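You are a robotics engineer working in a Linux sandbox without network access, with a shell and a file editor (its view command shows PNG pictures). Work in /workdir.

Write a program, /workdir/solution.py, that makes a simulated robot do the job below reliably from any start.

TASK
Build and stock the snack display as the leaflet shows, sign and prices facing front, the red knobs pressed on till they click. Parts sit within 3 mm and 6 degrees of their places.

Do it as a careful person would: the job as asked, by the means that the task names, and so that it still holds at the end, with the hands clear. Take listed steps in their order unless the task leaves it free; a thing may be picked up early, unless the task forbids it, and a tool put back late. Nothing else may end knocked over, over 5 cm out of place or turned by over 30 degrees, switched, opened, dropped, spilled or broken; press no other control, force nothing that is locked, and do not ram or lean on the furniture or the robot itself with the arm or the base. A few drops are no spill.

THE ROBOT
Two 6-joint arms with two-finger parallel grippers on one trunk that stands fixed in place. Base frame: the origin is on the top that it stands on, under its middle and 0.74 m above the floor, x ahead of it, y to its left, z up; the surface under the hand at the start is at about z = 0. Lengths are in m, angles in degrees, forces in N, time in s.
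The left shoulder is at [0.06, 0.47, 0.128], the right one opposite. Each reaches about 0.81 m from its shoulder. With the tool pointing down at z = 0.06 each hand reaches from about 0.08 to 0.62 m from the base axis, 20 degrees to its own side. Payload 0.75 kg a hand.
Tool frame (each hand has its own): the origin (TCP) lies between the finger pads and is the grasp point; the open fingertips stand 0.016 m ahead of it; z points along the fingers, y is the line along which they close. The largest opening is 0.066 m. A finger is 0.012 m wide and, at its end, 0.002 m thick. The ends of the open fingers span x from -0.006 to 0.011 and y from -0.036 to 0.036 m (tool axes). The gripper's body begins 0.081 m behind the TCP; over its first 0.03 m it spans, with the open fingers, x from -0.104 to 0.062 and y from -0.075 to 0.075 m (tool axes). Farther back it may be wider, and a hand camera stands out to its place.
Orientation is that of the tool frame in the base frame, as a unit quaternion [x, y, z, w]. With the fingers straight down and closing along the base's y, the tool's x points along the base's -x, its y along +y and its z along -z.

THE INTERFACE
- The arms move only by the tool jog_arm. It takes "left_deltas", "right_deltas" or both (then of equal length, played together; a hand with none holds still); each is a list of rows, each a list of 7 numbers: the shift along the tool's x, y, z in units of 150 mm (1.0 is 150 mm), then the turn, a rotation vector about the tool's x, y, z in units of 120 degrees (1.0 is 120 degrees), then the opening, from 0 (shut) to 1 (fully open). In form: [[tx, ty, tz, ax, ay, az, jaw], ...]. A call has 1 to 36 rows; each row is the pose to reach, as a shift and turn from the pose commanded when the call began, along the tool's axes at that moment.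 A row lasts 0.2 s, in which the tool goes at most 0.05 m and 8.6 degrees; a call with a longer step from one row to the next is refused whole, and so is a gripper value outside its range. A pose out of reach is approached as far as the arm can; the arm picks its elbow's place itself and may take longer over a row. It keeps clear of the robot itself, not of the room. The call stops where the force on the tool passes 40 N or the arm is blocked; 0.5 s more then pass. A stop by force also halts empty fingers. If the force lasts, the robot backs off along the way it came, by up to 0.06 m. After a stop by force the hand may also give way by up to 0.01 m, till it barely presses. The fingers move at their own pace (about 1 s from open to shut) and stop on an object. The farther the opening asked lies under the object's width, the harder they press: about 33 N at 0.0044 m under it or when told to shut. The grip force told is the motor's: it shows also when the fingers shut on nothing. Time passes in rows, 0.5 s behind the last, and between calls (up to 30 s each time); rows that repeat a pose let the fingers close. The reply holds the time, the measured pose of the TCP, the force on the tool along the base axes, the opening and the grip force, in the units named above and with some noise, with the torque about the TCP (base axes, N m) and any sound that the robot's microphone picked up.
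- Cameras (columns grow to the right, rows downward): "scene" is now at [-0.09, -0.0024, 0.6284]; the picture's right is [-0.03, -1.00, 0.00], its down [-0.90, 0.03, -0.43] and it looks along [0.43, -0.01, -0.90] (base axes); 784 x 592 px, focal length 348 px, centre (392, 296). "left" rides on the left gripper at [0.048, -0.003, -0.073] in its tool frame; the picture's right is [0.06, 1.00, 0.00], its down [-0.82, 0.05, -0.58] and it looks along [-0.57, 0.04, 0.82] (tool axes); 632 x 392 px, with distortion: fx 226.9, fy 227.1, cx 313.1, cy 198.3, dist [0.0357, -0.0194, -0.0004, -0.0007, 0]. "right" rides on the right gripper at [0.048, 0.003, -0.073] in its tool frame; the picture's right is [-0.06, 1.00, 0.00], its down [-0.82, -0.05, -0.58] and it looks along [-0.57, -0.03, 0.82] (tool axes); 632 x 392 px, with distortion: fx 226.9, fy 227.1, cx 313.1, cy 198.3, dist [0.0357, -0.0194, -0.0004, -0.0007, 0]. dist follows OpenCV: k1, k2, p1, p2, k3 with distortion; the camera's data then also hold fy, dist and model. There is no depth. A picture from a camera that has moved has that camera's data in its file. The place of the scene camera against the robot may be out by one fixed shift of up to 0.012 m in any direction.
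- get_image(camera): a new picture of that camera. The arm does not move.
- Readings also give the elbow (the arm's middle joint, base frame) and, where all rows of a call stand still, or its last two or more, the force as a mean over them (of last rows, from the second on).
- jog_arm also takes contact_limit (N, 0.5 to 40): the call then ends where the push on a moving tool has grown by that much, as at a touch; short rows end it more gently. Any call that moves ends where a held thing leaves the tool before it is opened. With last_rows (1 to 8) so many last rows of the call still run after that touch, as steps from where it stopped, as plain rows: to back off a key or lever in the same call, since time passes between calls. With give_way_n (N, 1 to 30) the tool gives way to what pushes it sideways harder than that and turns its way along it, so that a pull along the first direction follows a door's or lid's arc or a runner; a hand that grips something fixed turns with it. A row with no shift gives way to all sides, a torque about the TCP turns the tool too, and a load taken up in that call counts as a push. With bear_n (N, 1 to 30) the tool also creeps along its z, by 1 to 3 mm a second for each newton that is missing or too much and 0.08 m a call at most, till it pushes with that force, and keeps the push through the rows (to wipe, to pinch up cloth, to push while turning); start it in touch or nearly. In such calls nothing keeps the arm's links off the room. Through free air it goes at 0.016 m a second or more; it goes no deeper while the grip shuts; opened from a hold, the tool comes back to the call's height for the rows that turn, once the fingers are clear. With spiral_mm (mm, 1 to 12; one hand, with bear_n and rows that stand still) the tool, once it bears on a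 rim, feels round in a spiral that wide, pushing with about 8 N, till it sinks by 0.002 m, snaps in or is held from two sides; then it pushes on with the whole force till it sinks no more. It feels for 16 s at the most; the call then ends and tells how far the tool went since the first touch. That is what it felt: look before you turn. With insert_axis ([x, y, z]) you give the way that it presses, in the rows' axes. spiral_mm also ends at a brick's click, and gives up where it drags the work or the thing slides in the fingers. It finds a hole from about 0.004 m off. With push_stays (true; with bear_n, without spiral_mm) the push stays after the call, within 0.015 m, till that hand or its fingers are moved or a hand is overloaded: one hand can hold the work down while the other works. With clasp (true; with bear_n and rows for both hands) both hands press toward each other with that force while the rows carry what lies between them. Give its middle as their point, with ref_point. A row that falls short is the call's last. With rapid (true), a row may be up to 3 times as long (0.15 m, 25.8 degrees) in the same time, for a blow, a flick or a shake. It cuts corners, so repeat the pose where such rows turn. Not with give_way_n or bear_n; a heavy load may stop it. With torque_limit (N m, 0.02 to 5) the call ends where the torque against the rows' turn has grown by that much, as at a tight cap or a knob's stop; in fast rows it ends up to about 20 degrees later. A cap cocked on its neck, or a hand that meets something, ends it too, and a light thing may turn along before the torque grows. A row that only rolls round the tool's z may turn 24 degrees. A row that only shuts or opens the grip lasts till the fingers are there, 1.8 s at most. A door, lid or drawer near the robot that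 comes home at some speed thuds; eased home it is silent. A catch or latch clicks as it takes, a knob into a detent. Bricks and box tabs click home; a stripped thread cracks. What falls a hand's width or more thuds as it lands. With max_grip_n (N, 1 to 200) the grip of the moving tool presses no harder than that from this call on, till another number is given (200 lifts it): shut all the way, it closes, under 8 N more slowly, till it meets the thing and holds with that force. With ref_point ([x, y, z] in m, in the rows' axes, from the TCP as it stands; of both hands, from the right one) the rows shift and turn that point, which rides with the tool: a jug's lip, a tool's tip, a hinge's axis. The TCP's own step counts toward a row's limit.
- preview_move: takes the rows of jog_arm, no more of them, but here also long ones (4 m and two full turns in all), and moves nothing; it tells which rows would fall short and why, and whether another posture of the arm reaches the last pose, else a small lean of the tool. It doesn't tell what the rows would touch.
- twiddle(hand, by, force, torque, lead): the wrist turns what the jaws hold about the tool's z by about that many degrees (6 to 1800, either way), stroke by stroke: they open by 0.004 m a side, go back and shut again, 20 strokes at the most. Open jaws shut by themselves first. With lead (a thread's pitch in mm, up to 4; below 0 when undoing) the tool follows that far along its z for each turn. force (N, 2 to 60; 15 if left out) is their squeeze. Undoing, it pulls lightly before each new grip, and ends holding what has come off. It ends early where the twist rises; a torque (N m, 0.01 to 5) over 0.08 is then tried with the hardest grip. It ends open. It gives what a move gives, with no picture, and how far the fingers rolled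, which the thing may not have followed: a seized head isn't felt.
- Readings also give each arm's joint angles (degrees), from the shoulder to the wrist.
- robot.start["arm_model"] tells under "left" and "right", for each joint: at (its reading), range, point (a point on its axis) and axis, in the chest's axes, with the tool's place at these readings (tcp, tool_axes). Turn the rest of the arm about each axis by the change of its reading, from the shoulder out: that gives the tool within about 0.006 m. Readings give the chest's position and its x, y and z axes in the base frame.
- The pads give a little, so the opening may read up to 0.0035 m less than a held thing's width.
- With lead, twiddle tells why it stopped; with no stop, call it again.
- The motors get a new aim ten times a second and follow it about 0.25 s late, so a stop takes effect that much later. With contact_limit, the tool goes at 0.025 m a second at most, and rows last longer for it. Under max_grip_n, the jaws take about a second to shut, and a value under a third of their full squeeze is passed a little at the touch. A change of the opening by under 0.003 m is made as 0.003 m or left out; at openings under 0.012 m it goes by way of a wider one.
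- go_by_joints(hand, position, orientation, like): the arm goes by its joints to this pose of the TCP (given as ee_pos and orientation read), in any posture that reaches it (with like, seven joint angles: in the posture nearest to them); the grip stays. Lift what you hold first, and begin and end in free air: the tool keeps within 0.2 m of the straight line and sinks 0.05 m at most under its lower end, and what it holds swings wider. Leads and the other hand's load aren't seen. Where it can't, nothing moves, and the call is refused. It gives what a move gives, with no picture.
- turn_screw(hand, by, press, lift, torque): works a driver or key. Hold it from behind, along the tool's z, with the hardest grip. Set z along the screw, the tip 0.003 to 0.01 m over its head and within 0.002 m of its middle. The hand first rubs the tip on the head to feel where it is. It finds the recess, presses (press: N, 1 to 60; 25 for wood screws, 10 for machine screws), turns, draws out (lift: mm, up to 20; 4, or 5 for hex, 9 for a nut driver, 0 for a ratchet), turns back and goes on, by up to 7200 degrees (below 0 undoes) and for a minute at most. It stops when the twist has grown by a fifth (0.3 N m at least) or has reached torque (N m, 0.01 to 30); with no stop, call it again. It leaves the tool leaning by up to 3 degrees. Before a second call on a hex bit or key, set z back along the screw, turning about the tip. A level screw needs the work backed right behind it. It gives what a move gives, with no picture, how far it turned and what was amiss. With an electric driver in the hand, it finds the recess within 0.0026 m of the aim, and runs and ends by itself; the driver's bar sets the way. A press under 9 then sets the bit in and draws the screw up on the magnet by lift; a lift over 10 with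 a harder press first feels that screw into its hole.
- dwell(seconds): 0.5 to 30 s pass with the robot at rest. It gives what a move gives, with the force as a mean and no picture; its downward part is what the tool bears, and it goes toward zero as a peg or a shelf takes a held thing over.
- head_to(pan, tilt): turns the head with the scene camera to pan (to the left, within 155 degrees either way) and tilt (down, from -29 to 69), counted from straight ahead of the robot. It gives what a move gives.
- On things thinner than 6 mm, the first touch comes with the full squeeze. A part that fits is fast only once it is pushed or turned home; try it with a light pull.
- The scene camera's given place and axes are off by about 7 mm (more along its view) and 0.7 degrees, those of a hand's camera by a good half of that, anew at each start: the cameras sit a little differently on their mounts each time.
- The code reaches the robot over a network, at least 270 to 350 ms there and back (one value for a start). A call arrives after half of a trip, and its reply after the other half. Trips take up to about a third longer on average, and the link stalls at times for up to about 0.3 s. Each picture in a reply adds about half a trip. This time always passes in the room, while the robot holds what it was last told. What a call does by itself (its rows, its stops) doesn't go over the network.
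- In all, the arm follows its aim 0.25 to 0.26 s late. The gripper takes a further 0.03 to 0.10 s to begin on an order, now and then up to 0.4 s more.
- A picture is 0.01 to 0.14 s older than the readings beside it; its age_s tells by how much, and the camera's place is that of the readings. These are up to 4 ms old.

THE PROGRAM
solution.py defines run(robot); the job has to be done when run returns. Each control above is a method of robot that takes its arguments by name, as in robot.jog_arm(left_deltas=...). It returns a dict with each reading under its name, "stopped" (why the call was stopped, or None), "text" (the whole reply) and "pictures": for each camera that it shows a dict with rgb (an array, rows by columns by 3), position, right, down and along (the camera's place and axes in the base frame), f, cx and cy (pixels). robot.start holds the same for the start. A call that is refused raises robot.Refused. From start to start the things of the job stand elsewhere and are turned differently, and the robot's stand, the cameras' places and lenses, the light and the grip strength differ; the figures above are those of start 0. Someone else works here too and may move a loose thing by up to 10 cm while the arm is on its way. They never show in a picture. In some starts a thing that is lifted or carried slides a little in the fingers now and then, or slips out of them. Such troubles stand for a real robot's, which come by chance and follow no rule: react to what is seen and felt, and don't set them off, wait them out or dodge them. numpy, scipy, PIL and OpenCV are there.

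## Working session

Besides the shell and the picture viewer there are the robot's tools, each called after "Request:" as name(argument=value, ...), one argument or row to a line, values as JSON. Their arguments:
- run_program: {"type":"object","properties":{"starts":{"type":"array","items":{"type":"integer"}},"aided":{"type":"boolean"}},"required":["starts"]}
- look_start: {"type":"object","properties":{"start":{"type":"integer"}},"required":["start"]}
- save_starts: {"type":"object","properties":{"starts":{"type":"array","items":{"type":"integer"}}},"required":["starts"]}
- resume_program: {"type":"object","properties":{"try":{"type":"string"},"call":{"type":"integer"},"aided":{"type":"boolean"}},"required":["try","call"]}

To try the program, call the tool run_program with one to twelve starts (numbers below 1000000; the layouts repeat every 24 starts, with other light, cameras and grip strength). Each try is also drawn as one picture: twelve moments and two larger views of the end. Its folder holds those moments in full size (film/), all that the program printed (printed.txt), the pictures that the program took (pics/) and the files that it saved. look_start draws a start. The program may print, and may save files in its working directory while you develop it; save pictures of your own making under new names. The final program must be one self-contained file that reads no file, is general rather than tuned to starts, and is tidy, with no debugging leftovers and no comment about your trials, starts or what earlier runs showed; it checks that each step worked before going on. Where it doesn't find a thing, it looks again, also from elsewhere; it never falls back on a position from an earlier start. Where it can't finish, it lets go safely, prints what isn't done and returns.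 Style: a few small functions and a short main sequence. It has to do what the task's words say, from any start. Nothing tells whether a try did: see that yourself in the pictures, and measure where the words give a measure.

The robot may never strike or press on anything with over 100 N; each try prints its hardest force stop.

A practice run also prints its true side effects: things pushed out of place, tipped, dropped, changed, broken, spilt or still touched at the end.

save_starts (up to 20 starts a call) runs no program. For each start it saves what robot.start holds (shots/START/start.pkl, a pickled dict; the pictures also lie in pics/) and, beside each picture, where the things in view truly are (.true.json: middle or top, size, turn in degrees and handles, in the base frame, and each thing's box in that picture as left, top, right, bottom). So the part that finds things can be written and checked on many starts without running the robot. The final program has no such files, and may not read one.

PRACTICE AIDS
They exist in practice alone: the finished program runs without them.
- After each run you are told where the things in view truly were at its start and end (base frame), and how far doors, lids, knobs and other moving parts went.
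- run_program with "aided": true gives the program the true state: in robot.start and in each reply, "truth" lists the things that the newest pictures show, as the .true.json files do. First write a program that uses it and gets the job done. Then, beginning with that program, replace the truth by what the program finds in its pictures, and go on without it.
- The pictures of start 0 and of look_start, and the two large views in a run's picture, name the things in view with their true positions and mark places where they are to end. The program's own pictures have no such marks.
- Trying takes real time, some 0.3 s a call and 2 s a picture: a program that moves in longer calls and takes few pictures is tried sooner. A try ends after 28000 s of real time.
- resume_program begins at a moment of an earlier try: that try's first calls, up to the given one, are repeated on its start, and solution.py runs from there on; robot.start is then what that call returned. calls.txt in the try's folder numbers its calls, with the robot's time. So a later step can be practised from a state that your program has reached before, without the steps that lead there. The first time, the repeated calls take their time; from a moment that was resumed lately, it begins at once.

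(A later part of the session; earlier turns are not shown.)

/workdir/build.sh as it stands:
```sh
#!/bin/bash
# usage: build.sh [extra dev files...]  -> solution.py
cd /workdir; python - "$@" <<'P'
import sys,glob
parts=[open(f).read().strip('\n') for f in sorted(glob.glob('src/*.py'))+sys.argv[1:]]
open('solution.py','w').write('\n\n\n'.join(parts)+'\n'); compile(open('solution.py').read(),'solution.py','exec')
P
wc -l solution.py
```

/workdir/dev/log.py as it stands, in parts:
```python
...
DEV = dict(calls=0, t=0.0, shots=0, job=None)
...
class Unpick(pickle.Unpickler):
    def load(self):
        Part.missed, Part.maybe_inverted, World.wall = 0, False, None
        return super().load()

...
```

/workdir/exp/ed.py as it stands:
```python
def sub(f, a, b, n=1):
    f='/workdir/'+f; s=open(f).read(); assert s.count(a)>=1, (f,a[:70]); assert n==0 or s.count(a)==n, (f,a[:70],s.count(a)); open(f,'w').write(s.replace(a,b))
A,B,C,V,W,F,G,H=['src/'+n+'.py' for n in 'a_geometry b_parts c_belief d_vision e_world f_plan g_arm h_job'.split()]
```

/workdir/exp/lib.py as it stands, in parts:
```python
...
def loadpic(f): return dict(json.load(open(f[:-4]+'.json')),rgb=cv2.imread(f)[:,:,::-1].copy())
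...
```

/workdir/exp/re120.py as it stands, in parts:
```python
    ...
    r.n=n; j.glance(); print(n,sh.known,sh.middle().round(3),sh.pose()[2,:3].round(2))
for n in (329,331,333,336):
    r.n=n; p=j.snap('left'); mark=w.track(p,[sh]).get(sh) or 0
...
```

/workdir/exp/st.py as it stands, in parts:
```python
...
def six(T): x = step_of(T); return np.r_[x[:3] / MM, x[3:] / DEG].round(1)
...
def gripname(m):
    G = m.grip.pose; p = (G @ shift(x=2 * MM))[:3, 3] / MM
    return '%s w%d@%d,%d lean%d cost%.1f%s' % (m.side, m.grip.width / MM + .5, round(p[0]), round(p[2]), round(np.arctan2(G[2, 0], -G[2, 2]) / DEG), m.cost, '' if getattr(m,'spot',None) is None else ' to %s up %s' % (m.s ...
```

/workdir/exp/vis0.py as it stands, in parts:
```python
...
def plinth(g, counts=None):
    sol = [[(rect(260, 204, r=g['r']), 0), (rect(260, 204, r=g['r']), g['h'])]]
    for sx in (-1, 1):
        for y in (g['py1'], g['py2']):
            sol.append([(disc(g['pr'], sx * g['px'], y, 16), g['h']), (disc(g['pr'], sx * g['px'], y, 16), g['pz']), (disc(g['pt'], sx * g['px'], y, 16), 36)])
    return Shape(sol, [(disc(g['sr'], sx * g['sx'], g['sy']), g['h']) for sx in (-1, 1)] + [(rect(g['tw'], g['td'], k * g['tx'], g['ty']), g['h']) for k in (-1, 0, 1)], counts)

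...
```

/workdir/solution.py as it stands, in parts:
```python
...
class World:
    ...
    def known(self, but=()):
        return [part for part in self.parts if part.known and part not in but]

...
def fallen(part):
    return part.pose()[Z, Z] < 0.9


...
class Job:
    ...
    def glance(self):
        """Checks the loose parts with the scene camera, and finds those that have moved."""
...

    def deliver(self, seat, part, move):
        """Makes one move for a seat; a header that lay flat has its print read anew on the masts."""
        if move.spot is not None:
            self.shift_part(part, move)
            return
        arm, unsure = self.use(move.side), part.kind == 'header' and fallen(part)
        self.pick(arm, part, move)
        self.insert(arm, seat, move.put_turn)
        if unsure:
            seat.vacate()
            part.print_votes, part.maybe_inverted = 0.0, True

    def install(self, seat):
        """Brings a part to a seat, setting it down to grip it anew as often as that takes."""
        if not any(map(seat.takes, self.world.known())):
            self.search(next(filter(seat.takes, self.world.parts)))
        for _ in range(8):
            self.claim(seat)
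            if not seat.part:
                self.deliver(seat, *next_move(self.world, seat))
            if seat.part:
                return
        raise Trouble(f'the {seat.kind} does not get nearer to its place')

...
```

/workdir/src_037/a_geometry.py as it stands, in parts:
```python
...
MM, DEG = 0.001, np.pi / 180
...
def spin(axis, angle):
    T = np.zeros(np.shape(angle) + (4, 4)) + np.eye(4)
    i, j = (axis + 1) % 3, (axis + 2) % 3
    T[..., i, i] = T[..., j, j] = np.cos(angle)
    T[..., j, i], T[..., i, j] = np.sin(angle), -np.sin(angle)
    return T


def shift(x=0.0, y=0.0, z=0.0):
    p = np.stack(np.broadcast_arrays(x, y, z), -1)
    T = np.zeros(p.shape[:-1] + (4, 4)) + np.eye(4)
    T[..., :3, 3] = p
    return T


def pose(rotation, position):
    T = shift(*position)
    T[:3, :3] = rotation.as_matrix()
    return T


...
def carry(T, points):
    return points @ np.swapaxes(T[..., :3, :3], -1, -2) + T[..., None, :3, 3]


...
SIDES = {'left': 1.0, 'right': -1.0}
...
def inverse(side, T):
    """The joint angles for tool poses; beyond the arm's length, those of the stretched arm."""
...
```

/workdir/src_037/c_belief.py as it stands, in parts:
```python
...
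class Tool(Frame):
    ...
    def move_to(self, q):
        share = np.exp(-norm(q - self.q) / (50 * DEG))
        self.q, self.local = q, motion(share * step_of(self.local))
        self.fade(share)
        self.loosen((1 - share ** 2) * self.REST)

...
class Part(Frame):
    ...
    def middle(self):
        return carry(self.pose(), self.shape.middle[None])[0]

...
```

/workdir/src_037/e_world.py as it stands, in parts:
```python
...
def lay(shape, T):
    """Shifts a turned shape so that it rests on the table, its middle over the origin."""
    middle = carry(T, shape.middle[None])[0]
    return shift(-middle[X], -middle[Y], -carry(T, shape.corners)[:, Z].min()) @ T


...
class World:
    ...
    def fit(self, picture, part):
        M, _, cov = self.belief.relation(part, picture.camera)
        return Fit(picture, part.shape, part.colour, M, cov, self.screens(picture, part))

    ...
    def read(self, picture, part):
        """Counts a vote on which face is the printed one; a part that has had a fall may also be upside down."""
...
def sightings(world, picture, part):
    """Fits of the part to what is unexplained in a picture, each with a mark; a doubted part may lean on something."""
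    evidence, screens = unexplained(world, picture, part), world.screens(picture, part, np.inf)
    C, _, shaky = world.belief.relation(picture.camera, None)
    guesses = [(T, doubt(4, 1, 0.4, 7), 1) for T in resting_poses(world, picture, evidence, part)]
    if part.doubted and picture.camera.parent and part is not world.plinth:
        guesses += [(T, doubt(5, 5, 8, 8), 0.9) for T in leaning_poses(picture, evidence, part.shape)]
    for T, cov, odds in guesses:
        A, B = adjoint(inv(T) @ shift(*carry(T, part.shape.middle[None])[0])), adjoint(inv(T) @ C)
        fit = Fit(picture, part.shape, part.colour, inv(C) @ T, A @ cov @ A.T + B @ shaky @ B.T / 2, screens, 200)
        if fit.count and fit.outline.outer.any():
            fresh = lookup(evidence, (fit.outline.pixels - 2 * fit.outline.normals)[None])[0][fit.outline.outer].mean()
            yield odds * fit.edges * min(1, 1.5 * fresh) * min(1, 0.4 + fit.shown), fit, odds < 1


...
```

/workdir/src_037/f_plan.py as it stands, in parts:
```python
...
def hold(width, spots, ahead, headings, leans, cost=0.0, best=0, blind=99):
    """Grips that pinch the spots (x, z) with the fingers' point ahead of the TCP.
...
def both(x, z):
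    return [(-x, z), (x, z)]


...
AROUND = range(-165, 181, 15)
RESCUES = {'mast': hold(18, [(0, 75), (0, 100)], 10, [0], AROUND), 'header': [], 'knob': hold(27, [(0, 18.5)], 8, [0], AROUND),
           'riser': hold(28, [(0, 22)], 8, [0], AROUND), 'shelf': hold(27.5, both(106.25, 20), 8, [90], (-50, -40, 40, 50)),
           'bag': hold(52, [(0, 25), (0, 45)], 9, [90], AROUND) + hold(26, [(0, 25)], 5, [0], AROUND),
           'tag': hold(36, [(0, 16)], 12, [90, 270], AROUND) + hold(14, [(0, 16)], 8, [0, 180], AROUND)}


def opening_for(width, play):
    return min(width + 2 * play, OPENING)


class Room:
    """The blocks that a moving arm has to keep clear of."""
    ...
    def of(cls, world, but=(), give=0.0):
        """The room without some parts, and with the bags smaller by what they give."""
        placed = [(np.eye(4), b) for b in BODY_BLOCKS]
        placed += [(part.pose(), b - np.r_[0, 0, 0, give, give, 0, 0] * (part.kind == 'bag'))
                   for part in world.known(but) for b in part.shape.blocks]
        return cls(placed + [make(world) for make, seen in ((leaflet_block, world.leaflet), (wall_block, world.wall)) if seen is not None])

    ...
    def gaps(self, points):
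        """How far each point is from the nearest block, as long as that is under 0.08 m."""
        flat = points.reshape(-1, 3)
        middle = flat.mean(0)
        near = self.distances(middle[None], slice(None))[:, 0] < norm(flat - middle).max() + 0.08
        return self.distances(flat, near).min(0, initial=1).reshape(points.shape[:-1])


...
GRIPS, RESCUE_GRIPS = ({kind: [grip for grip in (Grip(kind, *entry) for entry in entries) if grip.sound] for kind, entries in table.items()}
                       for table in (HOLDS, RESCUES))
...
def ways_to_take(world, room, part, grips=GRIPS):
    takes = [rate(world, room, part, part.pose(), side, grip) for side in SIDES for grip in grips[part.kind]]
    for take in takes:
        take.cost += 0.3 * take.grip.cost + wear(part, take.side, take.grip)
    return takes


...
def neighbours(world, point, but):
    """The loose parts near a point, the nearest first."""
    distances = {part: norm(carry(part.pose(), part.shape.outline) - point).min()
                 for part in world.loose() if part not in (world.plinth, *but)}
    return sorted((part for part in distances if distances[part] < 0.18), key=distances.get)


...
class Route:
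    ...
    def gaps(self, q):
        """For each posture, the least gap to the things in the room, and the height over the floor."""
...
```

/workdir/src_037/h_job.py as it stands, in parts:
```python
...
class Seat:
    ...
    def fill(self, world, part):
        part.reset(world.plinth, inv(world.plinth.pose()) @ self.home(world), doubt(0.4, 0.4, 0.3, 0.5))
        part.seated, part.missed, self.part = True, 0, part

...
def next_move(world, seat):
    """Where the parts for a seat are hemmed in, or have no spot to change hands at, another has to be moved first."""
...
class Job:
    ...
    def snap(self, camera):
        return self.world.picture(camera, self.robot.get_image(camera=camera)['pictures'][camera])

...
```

```bash
cd /workdir; export OMP_NUM_THREADS=1; python - <<'EOF'
exec(open('/workdir/exp/ed.py').read())
sub(F, """           'tag': hold(36, [(0, 16)], 12, [90, 270], AROUND) + hold(14, [(0, 16)], 8, [0, 180], AROUND)}
""", """           'tag': hold(36, [(0, 16)], 12, [90, 270], AROUND) + hold(14, [(0, 16)], 8, [0, 180], AROUND)}
# Off its middle, for a mast that lies along something; by top and bottom, for a shelf on its side.
RESCUES['mast'] += hold(18, [(0, 50), (0, 130)], 11, [0], AROUND, 10) + hold(12, [(0, 155), (0, 175), (0, 195)], 10, [0], AROUND, 30)
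RESCUES['shelf'] += [(shift(z=12 * MM) @ spin(X, face * DEG) @ T, width, cost) for face in (-90, 90)
                     for T, width, cost in hold(24, both(33, 10) + both(100, 10), 5, [0, 180], range(-60, 61, 15))]
""")
sub(W, """            yield odds * fit.edges * min(1, 1.5 * fresh) * min(1, 0.4 + fit.shown), fit, odds < 1
""", """            headlong = 0.75 if (C @ fit.pose)[Z, Z] < -0.5 else 1
            yield odds * headlong * fit.edges * min(1, 1.5 * fresh) * min(1, 0.4 + fit.shown), fit, odds < 1
""")
sub(W, """a doubted part may lean on something.\"\"\"
    evidence, screens""", """a doubted part may lean on something, seldom headlong.\"\"\"
    evidence, screens""")
EOF
cat > exp/pl12x.py <<'EOF'
exec(open("/workdir/exp/st.py").read()); DEV={}
print({k:len(v) for k,v in RESCUE_GRIPS.items()})
def scene(S):
    R='/workdir/runs/037_start%d/pics/'%S
    class Fake:
        def __init__(s): s.start=dict(pickle.load(open('/workdir/shots/0/start.pkl','rb')),pictures={c:loadpic(R+'000_%s.png'%c) for c in ('scene','left','right')})
        def get_image(s,camera): return dict(pictures={camera:loadpic(R+'%03d_%s.png'%({121:149,122:558}[S],camera))})
    j=Job(Fake()); w=j.world
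    for s,t in w.tools.items(): t.move_to(inverse(s,shift(0.25,0.45*SIDES[s],0.28)@spin(Y,np.pi)))
    j.snap('scene')
    P,w.leaflet,w.wall,w.cameras['scene'].local,k,n=pickle.load(open('/workdir/exp/scene%d.pkl'%S,'rb'))
    for q,(kn,se,T) in zip(w.parts,P): q.local=T; q.known=kn
    for seat in j.seats[:n]: seat.fill(w,next(filter(seat.takes,w.parts)))
    p=w.parts[k]
    if S==122: p.local=shift(0.434,0.001)@spin(Z,ANG*DEG)@lay(p.shape,spin(X,90*DEG))
    return j,w,p,j.seats[n]
if __name__=='__main__':
  for S,ANG in ((121,0),(122,102)):
    j,w,p,seat=scene(S); print(S,six(p.pose()),p.middle())
    if S==122:
        print(six(w.plinth.pose()),[(str(q),q.middle().round(2)) for q in neighbours(w,p.middle(),[p])])
    room=Room.of(w,[p]); print('room gap',room.gaps(carry(p.pose(),p.shape.points)).min())
    t=sorted(ways_to_take(w,room,p,RESCUE_GRIPS),key=lambda t:t.cost)[:4]; print([ (gripname(u),six(u.grip.pose)[:3]) for u in t])
    for _ in range(2):
        t0=time.time()
        try:
            q,m=next_move(w,seat); print(q,gripname(m),time.time()-t0)
        except Trouble as e: print(e,time.time()-t0)
EOF
python exp/pl12x.py
```

```text
{'mast': 124, 'header': 0, 'knob': 24, 'riser': 24, 'shelf': 116, 'bag': 72, 'tag': 96}
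121 [ 492.4 -237.7   12.8   13.8  121.7  119.3] [ 0.52 -0.14  0.01]
room gap -0.0030529648
[('right w18@-11,50 lean-90 cost5.2', array([-11.,   0.,  52.])), ('right w18@-11,53 lean-75 cost5.3', array([-10.1,   0. ,  54.8])), ('right w18@-10,56 lean-60 cost6.5', array([-8.5,  0. , 57.2])), ('right w18@-11,47 lean-105 cost6.6', array([-11.1,   0. ,  49.1]))]
mast right w18@-11,50 lean-90 cost12.3 to [ 0.34 -0.54  0.01] up [ 0. -1. -0.] 7.716536521911621
mast right w18@-11,53 lean-75 cost12.2 to [0.23 0.01 0.01] up [ 0.  1. -0.] 6.8260719776153564
122 [422.3  -1.5  20.   63.2  78.   78. ] [0.43 0.   0.02]
[270.5 -59.7  -1.4   0.   -0.2  -3.5] [('pink bag', array([ 0.5 , -0.07,  0.04])), ('blue bag', array([0.53, 0.02, 0.04]))]
room gap 0.008081858
[('left w24@-101,12 lean-48 cost0.1', array([-103.2,  -14.3,   12. ])), ('left w24@101,12 lean15 cost0.1', array([103.2,  14.3,  12. ])), ('left w24@102,12 lean30 cost0.2', array([104.2,  13.3,  12. ])), ('left w24@-102,12 lean-33 cost0.2', array([-104.2,  -13.3,   12. ]))]
shelf left w24@-101,12 lean-48 cost7.1 to [0.26 0.31 0.02] up [0. 1. 0.] 4.379040718078613
shelf left w24@-101,12 lean-48 cost7.0 to [0.3  0.33 0.02] up [0. 1. 0.] 3.841529369354248
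```

```bash
cd /workdir; export OMP_NUM_THREADS=1; python - <<'EOF'
exec(open('/workdir/exp/ed.py').read())
sub(F, """RESCUES['shelf'] += [(shift(z=12 * MM) @ spin(X, face * DEG) @ T, width, cost) for face in (-90, 90)
                     for T, width, cost in hold(24, both(33, 10) + both(100, 10), 5, [0, 180], range(-60, 61, 15))]
""", """RESCUES['shelf'] += [(shift(z=12 * MM) @ spin(X, face * DEG) @ T, width, cost) for face in (-90, 90) for x, extra in ((33, 0), (100, 12))
                     for T, width, cost in hold(24, both(x, 10), 5, [0, 180], range(-60, 61, 15), extra)]
""")
sub(H, """                self.deliver(seat, *next_move(self.world, seat))
""", """                self.deliver(seat, *self.plan(seat))
""")
sub(H, """    def deliver(self, seat, part, move):
""", """    def plan(self, seat):
        \"\"\"The next move for a seat; a fallen part that no hand can take may have been misread, and has to be found anew.\"\"\"
        try:
            return next_move(self.world, seat)
        except Trouble:
            for part in filter(seat.takes, self.world.known()):
                if fallen(part):
                    part.known, part.doubted = False, True
            raise

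    def deliver(self, seat, part, move):
""")
EOF
cat > exp/pl2.py <<'EOF'
__name__='x'
exec(open('/workdir/exp/pl12x.py').read()); ANG=102
j,w,p,seat=scene(122); q,m=j.plan(seat); print(q,gripname(m))
p.local=m.spot; q,m=j.plan(seat); print(q,gripname(m))
p.local=shift(0.35,0.395)@spin(Z,100*DEG)@lay(p.shape,spin(X,np.pi))
try: print(gripname(j.plan(seat)[1]))
except Trouble as e: print(e,p.known,p.doubted)
j.glance(); print(p.known,p.middle(),p.pose()[2,:3])
EOF
python exp/pl2.py; python - <<'EOF'
import re
s=open('/workdir/exp/re120.py').read().replace('for n in (329,331,333,336)','for n in (329,336)')
exec(s)
EOF
./build.sh; awk 'length>140' solution.py | wc -l
```

```text
{'mast': 124, 'header': 0, 'knob': 24, 'riser': 24, 'shelf': 116, 'bag': 72, 'tag': 96}
shelf left w24@-101,12 lean-48 cost10.5 to [0.36 0.39 0.02] up [0. 1. 0.]
shelf left w28@106,27 lean30 cost16.9 to [0.46 0.01 0.  ] up [0. 0. 1.]
no hand can take the shelf any further False True
True [0.44 0.   0.02] [-0.  1.  0.]
[(7, 'scene'), (10, 'right'), (13, 'right'), (17, 'right'), (21, 'left'), (24, 'left'), (29, 'left'), (33, 'left'), (37, 'right'), (40, 'right')]
[array([  2.9, 277.5,   0. ,  -0. ,  -0.1, 113.5]), array([311.2, 365.9,   0. ,  -0. ,  -0. , 102.2])]
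0.6992993675999497 [307.5 365.4   0.    0.1  -0.1 102.4]
False [307.5 365.4   0.    0.1  -0.1 102.4]
325 True [0.35 0.4  0.01] [-0. -0.  1.]
327 True [0.35 0.4  0.01] [-0. -0.  1.]
329 track 0.74 [0.35 0.4  0.01] [-0. -0.  1.]
     0.67 e0.74 n425 shown0.91 True [0.35 0.4  0.01] [ 0. -0.  1.]
     0.53 e0.59 n418 shown0.91 True [0.35 0.39 0.01] [ 0.01 -0.06  1.  ]
     0.43 e0.48 n278 shown0.91 True [ 0.36  0.4  -0.01] [-0.05 -0.97 -0.24]
     0.39 e0.59 n294 shown0.95 True [0.36 0.38 0.01] [ 0.02  0.15 -0.99]
     0.37 e0.55 n284 shown0.84 True [0.35 0.4  0.01] [ 0.01  0.69 -0.72]
   detect 0 [0.35 0.4  0.01] [-0. -0.  1.]
336 track 0.86 [0.33 0.4  0.01] [ 0. -0.  1.]
     0.86 e0.86 n499 shown1.00 False [0.33 0.4  0.01] [0.01 0.   1.  ]
     0.86 e0.86 n499 shown1.00 False [0.33 0.4  0.01] [0.01 0.   1.  ]
     0.78 e0.86 n499 shown1.00 True [0.33 0.4  0.01] [0.01 0.   1.  ]
     0.78 e0.86 n499 shown1.00 True [0.33 0.4  0.01] [-0.01 -0.    1.  ]
     0.66 e0.98 n252 shown1.00 True [0.33 0.4  0.01] [ 0.01  0.01 -1.  ]
   detect 0 [0.33 0.4  0.01] [ 0. -0.  1.]
2350 solution.py
0
```

```bash
cd /workdir; rm -rf src_038; cp -r src src_038; cp solution.py exp/solution_038.py; grep -c "DEV\|open(" solution.py
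```

```text
0
```

Request:
run_program(
  starts=[132,133,134,135,136],
)

```text
start 132: the program ran to its end; ended at 1247 s after 602 calls; force stops 0; side effects: none; picture: runs/038_start132/film.png
truly, at the start (base frame, m): display plinth middle [0.282, -0.048, 0.018], turned -19.0 degrees; riser middle [0.152, 0.32, 0.027], turned -110.0 degrees; bag shelf middle [0.321, 0.294, 0.012], turned -93.0 degrees; pink mini bag middle [0.33, -0.409, 0.04], turned -113.0 degrees; green mini bag middle [0.4, -0.52, 0.04], turned -20.0 degrees; blue mini bag middle [0.273, -0.362, 0.04], turned -79.0 degrees; sign mast middle [0.474, -0.213, 0.104], turned -95.0 degrees; riser middle [0.528, -0.059, 0.027], turned 92.0 degrees; bag shelf middle [0.436, 0.244, 0.012], turned -86.0 degrees; pink mini bag middle [0.134, -0.27, 0.04], turned -66.0 degrees; green mini bag middle [0.51, 0.115, 0.04], turned 21.0 degrees; blue mini bag middle [0.344, -0.238, 0.04], turned 133.0 degrees; sign mast middle [0.375, -0.333, 0.104], turned -117.0 degrees; header sign middle [0.594, 0.314, 0.028], turned -56.0 degrees; pink price tag middle [0.465, -0.425, 0.016], turned -146.0 degrees; green price tag middle [0.455, -0.344, 0.016], turned -114.0 degrees
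truly, at the end (base frame, m): display plinth middle [0.282, -0.048, 0.018], turned -19.0 degrees; riser middle [0.392, -0.061, 0.049], turned 6.0 degrees; bag shelf middle [0.27, -0.082, 0.034], turned 161.0 degrees; pink mini bag middle [0.227, -0.005, 0.11], turned 161.0 degrees; green mini bag middle [0.29, -0.026, 0.11], turned 161.0 degrees; blue mini bag middle [0.333, -0.104, 0.07], turned 161.0 degrees; sign mast middle [0.215, 0.058, 0.114], turned 54.0 degrees; riser middle [0.188, 0.01, 0.049], turned 170.0 degrees; bag shelf middle [0.29, -0.026, 0.074], turned 161.0 degrees; pink mini bag middle [0.208, -0.06, 0.07], turned 161.0 degrees; green mini bag middle [0.271, -0.082, 0.07], turned -19.0 degrees; blue mini bag middle [0.353, -0.048, 0.11], turned 161.0 degrees; sign mast middle [0.4, -0.006, 0.114], turned -137.0 degrees; header sign middle [0.308, 0.026, 0.178], turned -19.0 degrees; pink price tag middle [0.194, -0.103, 0.026], turned -19.0 degrees; green price tag middle [0.256, -0.125, 0.026], turned -19.0 degrees
The display is built and stocked.

start 133: the program ran to its end; ended at 1358 s after 556 calls; force stops 0; side effects: none; picture: runs/038_start133/film.png
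truly, at the start (base frame, m): display plinth middle [0.347, 0.038, 0.018], turned 171.0 degrees; riser middle [0.167, -0.073, 0.027], turned 96.0 degrees; bag shelf middle [0.333, 0.464, 0.012], turned 86.0 degrees; pink mini bag middle [0.22, -0.135, 0.04], turned 127.0 degrees; green mini bag middle [0.279, -0.266, 0.04], turned 108.0 degrees; blue mini bag middle [0.363, -0.238, 0.04], turned -86.0 degrees; sign mast middle [0.466, -0.131, 0.104], turned -92.0 degrees; riser middle [0.638, 0.112, 0.027], turned 47.0 degrees; bag shelf middle [0.412, 0.219, 0.012], turned -3.0 degrees; pink mini bag middle [0.42, -0.352, 0.04], turned -146.0 degrees; green mini bag middle [0.105, -0.076, 0.04], turned 55.0 degrees; blue mini bag middle [0.332, -0.127, 0.04], turned -67.0 degrees; sign mast middle [0.488, -0.193, 0.104], turned -90.0 degrees; header sign middle [0.509, 0.362, 0.028], turned 44.0 degrees; pink price tag middle [0.199, -0.375, 0.016], turned -97.0 degrees; green price tag middle [0.413, -0.293, 0.016], turned 82.0 degrees
truly, at the end (base frame, m): display plinth middle [0.347, 0.038, 0.018], turned 171.0 degrees; riser middle [0.58, 0.211, 0.027], turned 169.0 degrees; bag shelf middle [0.333, 0.464, 0.012], turned 86.0 degrees; pink mini bag middle [0.182, 0.093, 0.04], turned 120.0 degrees; green mini bag middle [0.279, -0.266, 0.04], turned 108.0 degrees; blue mini bag middle [0.363, -0.238, 0.04], turned -86.0 degrees; sign mast middle [0.432, -0.053, 0.114], turned -62.0 degrees; riser middle [0.638, 0.112, 0.027], turned 47.0 degrees; bag shelf middle [0.412, 0.219, 0.012], turned -3.0 degrees; pink mini bag middle [0.42, -0.352, 0.04], turned -146.0 degrees; green mini bag middle [0.572, 0.358, 0.04], turned -132.0 degrees; blue mini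 bag middle [0.332, -0.127, 0.04], turned -67.0 degrees; sign mast middle [0.238, -0.025, 0.114], turned -42.0 degrees; header sign middle [0.335, -0.038, 0.178], turned 172.0 degrees; pink price tag middle [0.352, 0.17, 0.016], turned 167.0 degrees; green price tag middle [0.413, -0.293, 0.016], turned 82.0 degrees
Trouble: the header does not sit in its place
Trouble: the header is not where it was
Trouble: the header is not to be found
Trouble: the header is not to be found
Trouble: the header is not to be found
Trouble: the header is not to be found
Trouble: the header is not to be found
Trouble: the header is not to be found
Trouble: the header is not to be found
Trouble: the header is not to be found
Not in place: header, left knob, right knob, left riser, right riser, lower shelf, upper shelf, upper green bag, upper pink bag, upper blue bag, lower green bag, lower pink bag, lower blue bag, pink tag, green tag, blue tag

start 134: the program ran to its end; ended at 1448 s after 701 calls; force stops 0; side effects: none; picture: runs/038_start134/film.png
truly, at the start (base frame, m): display plinth middle [0.383, -0.002, 0.018], turned -96.0 degrees; riser middle [0.219, 0.5, 0.027], turned 169.0 degrees; bag shelf middle [0.302, 0.326, 0.012], turned -90.0 degrees; pink mini bag middle [0.328, -0.3, 0.04], turned 20.0 degrees; green mini bag middle [0.162, -0.245, 0.04], turned -14.0 degrees; blue mini bag middle [0.207, -0.019, 0.04], turned 89.0 degrees; sign mast middle [0.559, -0.061, 0.104], turned -87.0 degrees; riser middle [0.146, 0.016, 0.027], turned 88.0 degrees; bag shelf middle [0.376, 0.282, 0.012], turned 81.0 degrees; pink mini bag middle [0.165, -0.32, 0.04], turned 158.0 degrees; green mini bag middle [0.211, 0.064, 0.04], turned 93.0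 degrees; blue mini bag middle [0.41, -0.225, 0.04], turned 128.0 degrees; sign mast middle [0.352, -0.247, 0.104], turned -109.0 degrees; header sign middle [0.526, 0.277, 0.028], turned -130.0 degrees; pink price tag middle [0.238, -0.114, 0.016], turned -103.0 degrees; green price tag middle [0.171, 0.146, 0.016], turned 158.0 degrees
truly, at the end (base frame, m): display plinth middle [0.383, -0.002, 0.018], turned -96.0 degrees; riser middle [0.418, 0.103, 0.049], turned -2.0 degrees; bag shelf middle [0.406, -0.004, 0.074], turned 84.0 degrees; pink mini bag middle [0.413, 0.061, 0.11], turned 84.0 degrees; green mini bag middle [0.348, 0.001, 0.07], turned 84.0 degrees; blue mini bag middle [0.398, -0.07, 0.11], turned -96.0 degrees; sign mast middle [0.471, 0.088, 0.114], turned -51.0 degrees; riser middle [0.395, -0.111, 0.049], turned -135.0 degrees; bag shelf middle [0.347, 0.002, 0.034], turned -96.0 degrees; pink mini bag middle [0.353, 0.067, 0.07], turned -96.0 degrees; green mini bag middle [0.405, -0.004, 0.11], turned -96.0 degrees; blue mini bag middle [0.341, -0.065, 0.07], turned -96.0 degrees; sign mast middle [0.45, -0.107, 0.114], turned -124.0 degrees; header sign middle [0.461, -0.01, 0.178], turned -96.0 degrees; pink price tag middle [0.308, 0.073, 0.026], turned -96.0 degrees; green price tag middle [0.302, 0.007, 0.026], turned -96.0 degrees
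The display is built and stocked.

start 135: the program ran to its end; ended at 1318 s after 673 calls; force stops 0; side effects: none; picture: runs/038_start135/film.png
truly, at the start (base frame, m): display plinth middle [0.436, -0.007, 0.018], turned 0.0 degrees; riser middle [0.104, 0.145, 0.027], turned 114.0 degrees; bag shelf middle [0.308, 0.281, 0.012], turned 90.0 degrees; pink mini bag middle [0.157, -0.135, 0.04], turned 77.0 degrees; green mini bag middle [0.209, -0.432, 0.04], turned -130.0 degrees; blue mini bag middle [0.417, -0.314, 0.04], turned 48.0 degrees; sign mast middle [0.432, -0.252, 0.104], turned -108.0 degrees; riser middle [0.185, 0.162, 0.027], turned -110.0 degrees; bag shelf middle [0.375, 0.275, 0.012], turned -94.0 degrees; pink mini bag middle [0.447, -0.498, 0.04], turned -118.0 degrees; green mini bag middle [0.329, -0.514, 0.04], turned -153.0 degrees; blue mini bag middle [0.331, -0.36, 0.04], turned -9.0 degrees; sign mast middle [0.472, -0.196, 0.104], turned -71.0 degrees; header sign middle [0.573, 0.255, 0.028], turned 37.0 degrees; pink price tag middle [0.159, -0.261, 0.016], turned 58.0 degrees; green price tag middle [0.355, -0.248, 0.016], turned -22.0 degrees
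truly, at the end (base frame, m): display plinth middle [0.436, -0.007, 0.018], turned 0.0 degrees; bag shelf middle [0.436, 0.016, 0.074], turned 0.0 degrees; pink mini bag middle [0.37, 0.017, 0.11], turned -1.0 degrees; green mini bag middle [0.435, -0.044, 0.07], turned 180.0 degrees; blue mini bag middle [0.501, 0.017, 0.11], turned 179.0 degrees; sign mast middle [0.534, 0.07, 0.114], turned -1.0 degrees; riser middle [0.328, 0.017, 0.049], turned 86.0 degrees; bag shelf middle [0.436, -0.043, 0.034], turned 0.0 degrees; pink mini bag middle [0.369, -0.044, 0.07], turned 0.0 degrees; green mini bag middle [0.435, 0.017, 0.11], turned 180.0 degrees; blue mini bag middle [0.501, -0.043, 0.07], turned 180.0 degrees; sign mast middle [0.338, 0.071, 0.114], turned 63.0 degrees; header sign middle [0.436, 0.07, 0.178], turned 0.0 degrees; pink price tag middle [0.37, -0.089, 0.026], turned 0.0 degrees; green price tag middle [0.437, -0.089, 0.026], turned 0.0 degrees; blue price tag middle [0.502, -0.089, 0.026], turned -1.0 degrees
Trouble: the left arm cannot reach that far
The display is built and stocked.

start 136: the program ran to its end; ended at 1601 s after 799 calls; force stops 0; side effects: none; picture: runs/038_start136/film.png
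truly, at the start (base frame, m): display plinth middle [0.4, -0.055, 0.018], turned -89.0 degrees; riser middle [0.348, 0.168, 0.027], turned 100.0 degrees; bag shelf middle [0.124, 0.226, 0.012], turned -98.0 degrees; pink mini bag middle [0.476, -0.415, 0.04], turned -161.0 degrees; green mini bag middle [0.377, -0.418, 0.04], turned 30.0 degrees; blue mini bag middle [0.246, -0.13, 0.04], turned 7.0 degrees; sign mast middle [0.444, -0.22, 0.104], turned -92.0 degrees; riser middle [0.294, 0.152, 0.027], turned 40.0 degrees; bag shelf middle [0.336, 0.361, 0.012], turned -96.0 degrees; pink mini bag middle [0.255, -0.223, 0.04], turned 65.0 degrees; green mini bag middle [0.561, -0.007, 0.04], turned 4.0 degrees; blue mini bag middle [0.2, -0.324, 0.04], turned 158.0 degrees; sign mast middle [0.444, -0.275, 0.104], turned -126.0 degrees; header sign middle [0.45, 0.236, 0.028], turned 95.0 degrees; pink price tag middle [0.315, -0.5, 0.016], turned 135.0 degrees; green price tag middle [0.217, -0.026, 0.016], turned -2.0 degrees
truly, at the end (base frame, m): display plinth middle [0.4, -0.055, 0.018], turned -89.0 degrees; riser middle [0.423, 0.054, 0.049], turned -113.0 degrees; bag shelf middle [0.423, -0.054, 0.074], turned 91.0 degrees; pink mini bag middle [0.423, 0.012, 0.11], turned -89.0 degrees; green mini bag middle [0.424, -0.055, 0.11], turned -89.0 degrees; blue mini bag middle [0.423, -0.121, 0.11], turned -89.0 degrees; sign mast middle [0.477, 0.044, 0.114], turned 125.0 degrees; riser middle [0.425, -0.163, 0.049], turned -93.0 degrees; bag shelf middle [0.364, -0.055, 0.034], turned 91.0 degrees; pink mini bag middle [0.363, 0.011, 0.07], turned -90.0 degrees; green mini bag middle [0.364, -0.054, 0.07], turned -89.0 degrees; blue mini bag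 middle [0.365, -0.121, 0.07], turned -89.0 degrees; sign mast middle [0.48, -0.151, 0.114], turned -103.0 degrees; header sign middle [0.478, -0.054, 0.178], turned -89.0 degrees; pink price tag middle [0.318, 0.01, 0.026], turned -89.0 degrees; green price tag middle [0.318, -0.056, 0.026], turned -89.0 degrees
Trouble: the mast does not go in
The display is built and stocked.
```

```bash
cd /workdir; export OMP_NUM_THREADS=1; cat exp/ends.py; ls runs/038_start133/pics/*.png | xargs -n1 basename | sort -n | awk -F_ '$1>=150' | tr '\n' ' '; python exp/ends.py 038; ls v/; grep -n "" runs/038_start133/calls.txt | sed -n '150,330p' | cut -c1-70 | grep -v get_image | grep -i "grip\|open" | head -20
```

```text
"""python exp/ends.py RUN: last hand picture and last scene picture (cropped) of each try -> v/a.jpg, v/b.jpg"""
import sys,glob,cv2,numpy as np
A,B=[],[]
for d in sorted(glob.glob('/workdir/runs/%s_start*'%sys.argv[1]),key=lambda d:int(d.split('start')[-1])):
    F=sorted(glob.glob(d+'/pics/*.png'),key=lambda f:int(f.split('/')[-1].split('_')[0])); n=d.split('start')[-1]
    h=cv2.imread([f for f in F if 'scene' not in f][-1])[:300,76:556].copy(); cv2.putText(h,n,(5,22),0,.8,(255,255,255),2); A.append(h)
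    s=cv2.imread([f for f in F if 'scene' in f][-1]); hsv=cv2.cvtColor(s,cv2.COLOR_BGR2HSV)
    m=((hsv[...,0]>95)&(hsv[...,0]<120)|(hsv[...,0]>45)&(hsv[...,0]<75))&(hsv[...,1]>140)&(hsv[...,2]>50); m[:150]=0; m[430:]=0; m[:,:250]=0; m[:,540:]=0
    y,x=np.median(np.argwhere(m),0).astype(int); c=cv2.resize(s[y-90:y+70,x-80:x+80],(480,480),interpolation=cv2.INTER_CUBIC); cv2.putText(c,n,(5,22),0,.8,(255,255,255),2); B.append(c)
for L,o in ((A,'a'),(B,'b')):
    L+=[0*L[0]]*(-len(L)%4); cv2.imwrite('/workdir/v/%s.jpg'%o,np.vstack([np.hstack(L[k:k+4]) for k in range(0,len(L),4)]))
152_left.png 157_left.png 158_scene.png 159_scene.png 164_right.png 169_right.png 171_right.png 174_right.png 176_right.png 182_right.png 185_right.png 188_right.png 189_scene.png 193_right.png 197_right.png 200_right.png 203_right.png 205_right.png 211_right.png 213_right.png 216_right.png 217_scene.png 221_right.png 223_right.png 227_right.png 230_right.png 233_right.png 238_right.png 241_right.png 242_scene.png 248_right.png 250_right.png 252_right.png 255_right.png 257_right.png 259_right.png 260_scene.png 262_scene.png 264_right.png 266_right.png 269_left.png 271_left.png 275_left.png 276_scene.png 280_right.png 281_scene.png 283_scene.png 285_right.png 287_right.png 289_right.png 291_right.png 293_right.png 295_right.png 297_right.png 299_right.png 303_left.png 306_right.png 308_right.png 311_left.png 314_right.png 318_left.png 320_left.png 322_left.png 324_left.png 326_left.png 327_scene.png 330_right.png 332_right.png 334_right.png 336_right.png 338_right.png 340_right.png 342_right.png 344_right.png 348_left.png 350_left.png 352_left.png 354_left.png 356_left.png 358_left.png 359_scene.png 361_scene.png 362_scene.png 364_right.png 366_right.png 368_right.png 370_right.png 372_right.png 374_right.png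 376_right.png 378_right.png 381_left.png 383_left.png 386_left.png 388_left.png 390_left.png 392_left.png 393_scene.png 395_scene.png 396_scene.png 398_right.png 400_right.png 402_right.png 404_right.png 406_right.png 408_right.png 410_right.png 412_right.png 415_left.png 417_left.png 420_left.png 422_left.png 424_left.png 426_left.png 427_scene.png 429_scene.png 430_scene.png 432_right.png 434_right.png 436_right.png 438_right.png 440_right.png 442_right.png 444_right.png 446_right.png 449_left.png 451_left.png 453_left.png 456_left.png 458_left.png 460_left.png 461_scene.png 463_scene.png 464_scene.png 466_right.png 468_right.png 470_right.png 472_right.png 474_right.png 476_right.png 478_right.png 480_right.png 483_left.png 485_left.png 487_left.png 489_left.png 491_left.png 494_left.png 495_scene.png 497_scene.png 498_scene.png 500_right.png 502_right.png 504_right.png 506_right.png 508_right.png 510_right.png 512_right.png 514_right.png 517_left.png 519_left.png 521_left.png 523_left.png 525_left.png 527_left.png 528_scene.png 530_scene.png 531_scene.png 533_right.png 535_right.png 537_right.png 539_right.png 541_right.png 543_right.png 545_right.png 547_right.png 550_left.png 552_left.png 554_left.png 556_left.png 558_left.png 560_left.png 561_scene.png 563_scene.png 564_scene.png 566_right.png 568_right.png 570_right.png 572_right.png 574_right.png 576_right.png 578_right.png 580_right.png 583_left.png 585_left.png 587_left.png 589_left.png 591_left.png 593_left.png 594_scene.png 596_scene.png 597_scene.png 598_scene.png a.jpg
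a.png
b.jpg
lay0.jpg
lay1.jpg
lay2.jpg
lay3.jpg
leaf0.jpg
leaf1.jpg
```

View /workdir/runs/038_start133/film.png

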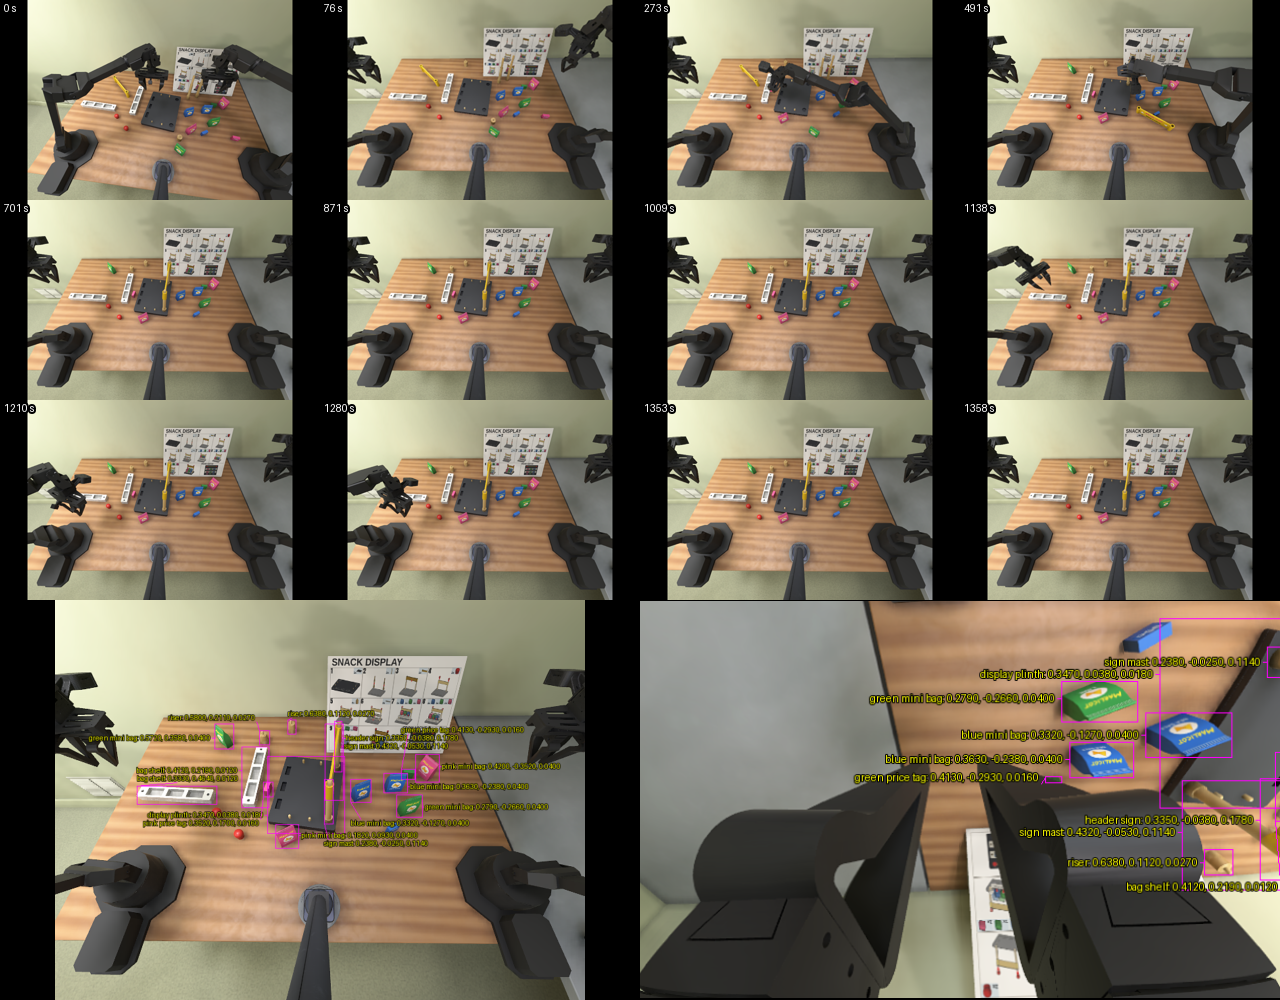

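```bash
cd /workdir; python - <<'EOF'
import glob,cv2,numpy as np
runs=['037_start%d'%n for n in (126,128,129,130,131)]+['038_start%d'%n for n in (132,134,135,136)]
A,B=[],[]
for d in runs:
    F=sorted(glob.glob('/workdir/runs/'+d+'/pics/*.png'),key=lambda f:int(f.split('/')[-1].split('_')[0])); n=d.split('start')[-1]
    h=cv2.imread([f for f in F if 'scene' not in f][-1]).copy(); cv2.putText(h,n,(5,22),0,.8,(255,255,255),2); A.append(h)
    s=cv2.imread([f for f in F if 'scene' in f][-1]); hsv=cv2.cvtColor(s,cv2.COLOR_BGR2HSV)
    m=((hsv[...,0]>95)&(hsv[...,0]<120)|(hsv[...,0]>45)&(hsv[...,0]<75))&(hsv[...,1]>140)&(hsv[...,2]>50); m[:150]=0; m[430:]=0; m[:,:250]=0; m[:,540:]=0
    y,x=np.median(np.argwhere(m),0).astype(int); c=cv2.resize(s[y-100:y+80,x-90:x+90],(540,540),interpolation=cv2.INTER_CUBIC); cv2.putText(c,n,(5,22),0,.8,(255,255,255),2); B.append(c)
for L,o in ((A,'a'),(B,'b')): cv2.imwrite('/workdir/v/%s.jpg'%o,np.vstack([np.hstack(L[k:k+3]) for k in range(0,9,3)]))
EOF
for d in runs/037_start12[689] runs/037_start13[01] runs/038_*; do echo "== $d"; sort $d/printed.txt | uniq -c | cut -c1-110; done; cmp solution.py exp/solution_038.py && echo same; grep -n "open(\|truth\|pickle\|DEV" solution.py
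```

```text
== runs/037_start126
      1 The display is built and stocked.
      1 Trouble: the green bag has shifted in the fingers
      1 Trouble: the knob is not where it was
      1 Trouble: the left arm cannot tip the green tag into its place
      1 Trouble: the pink bag has shifted in the fingers
== runs/037_start128
      1 The display is built and stocked.
      1 Trouble: the mast has slipped out of the fingers
      2 Trouble: the shelf has slipped out of the fingers
== runs/037_start129
      1 The display is built and stocked.
      1 Trouble: the left arm cannot reach that far
      1 Trouble: the right arm fell short (stopped in row 16 (right hand): the held thing left the tool; the c
      1 Trouble: the riser is not where it was
== runs/037_start130
      1 The display is built and stocked.
== runs/037_start131
      1 The display is built and stocked.
== runs/038_start132
      1 The display is built and stocked.
== runs/038_start133
      1 Not in place: header, left knob, right knob, left riser, right riser, lower shelf, upper shelf, upper 
      1 Trouble: the header does not sit in its place
      8 Trouble: the header is not to be found
      1 Trouble: the header is not where it was
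== runs/038_start134
      1 The display is built and stocked.
== runs/038_start135
      1 The display is built and stocked.
      1 Trouble: the left arm cannot reach that far
== runs/038_start136
      1 The display is built and stocked.
      1 Trouble: the mast does not go in
same
```

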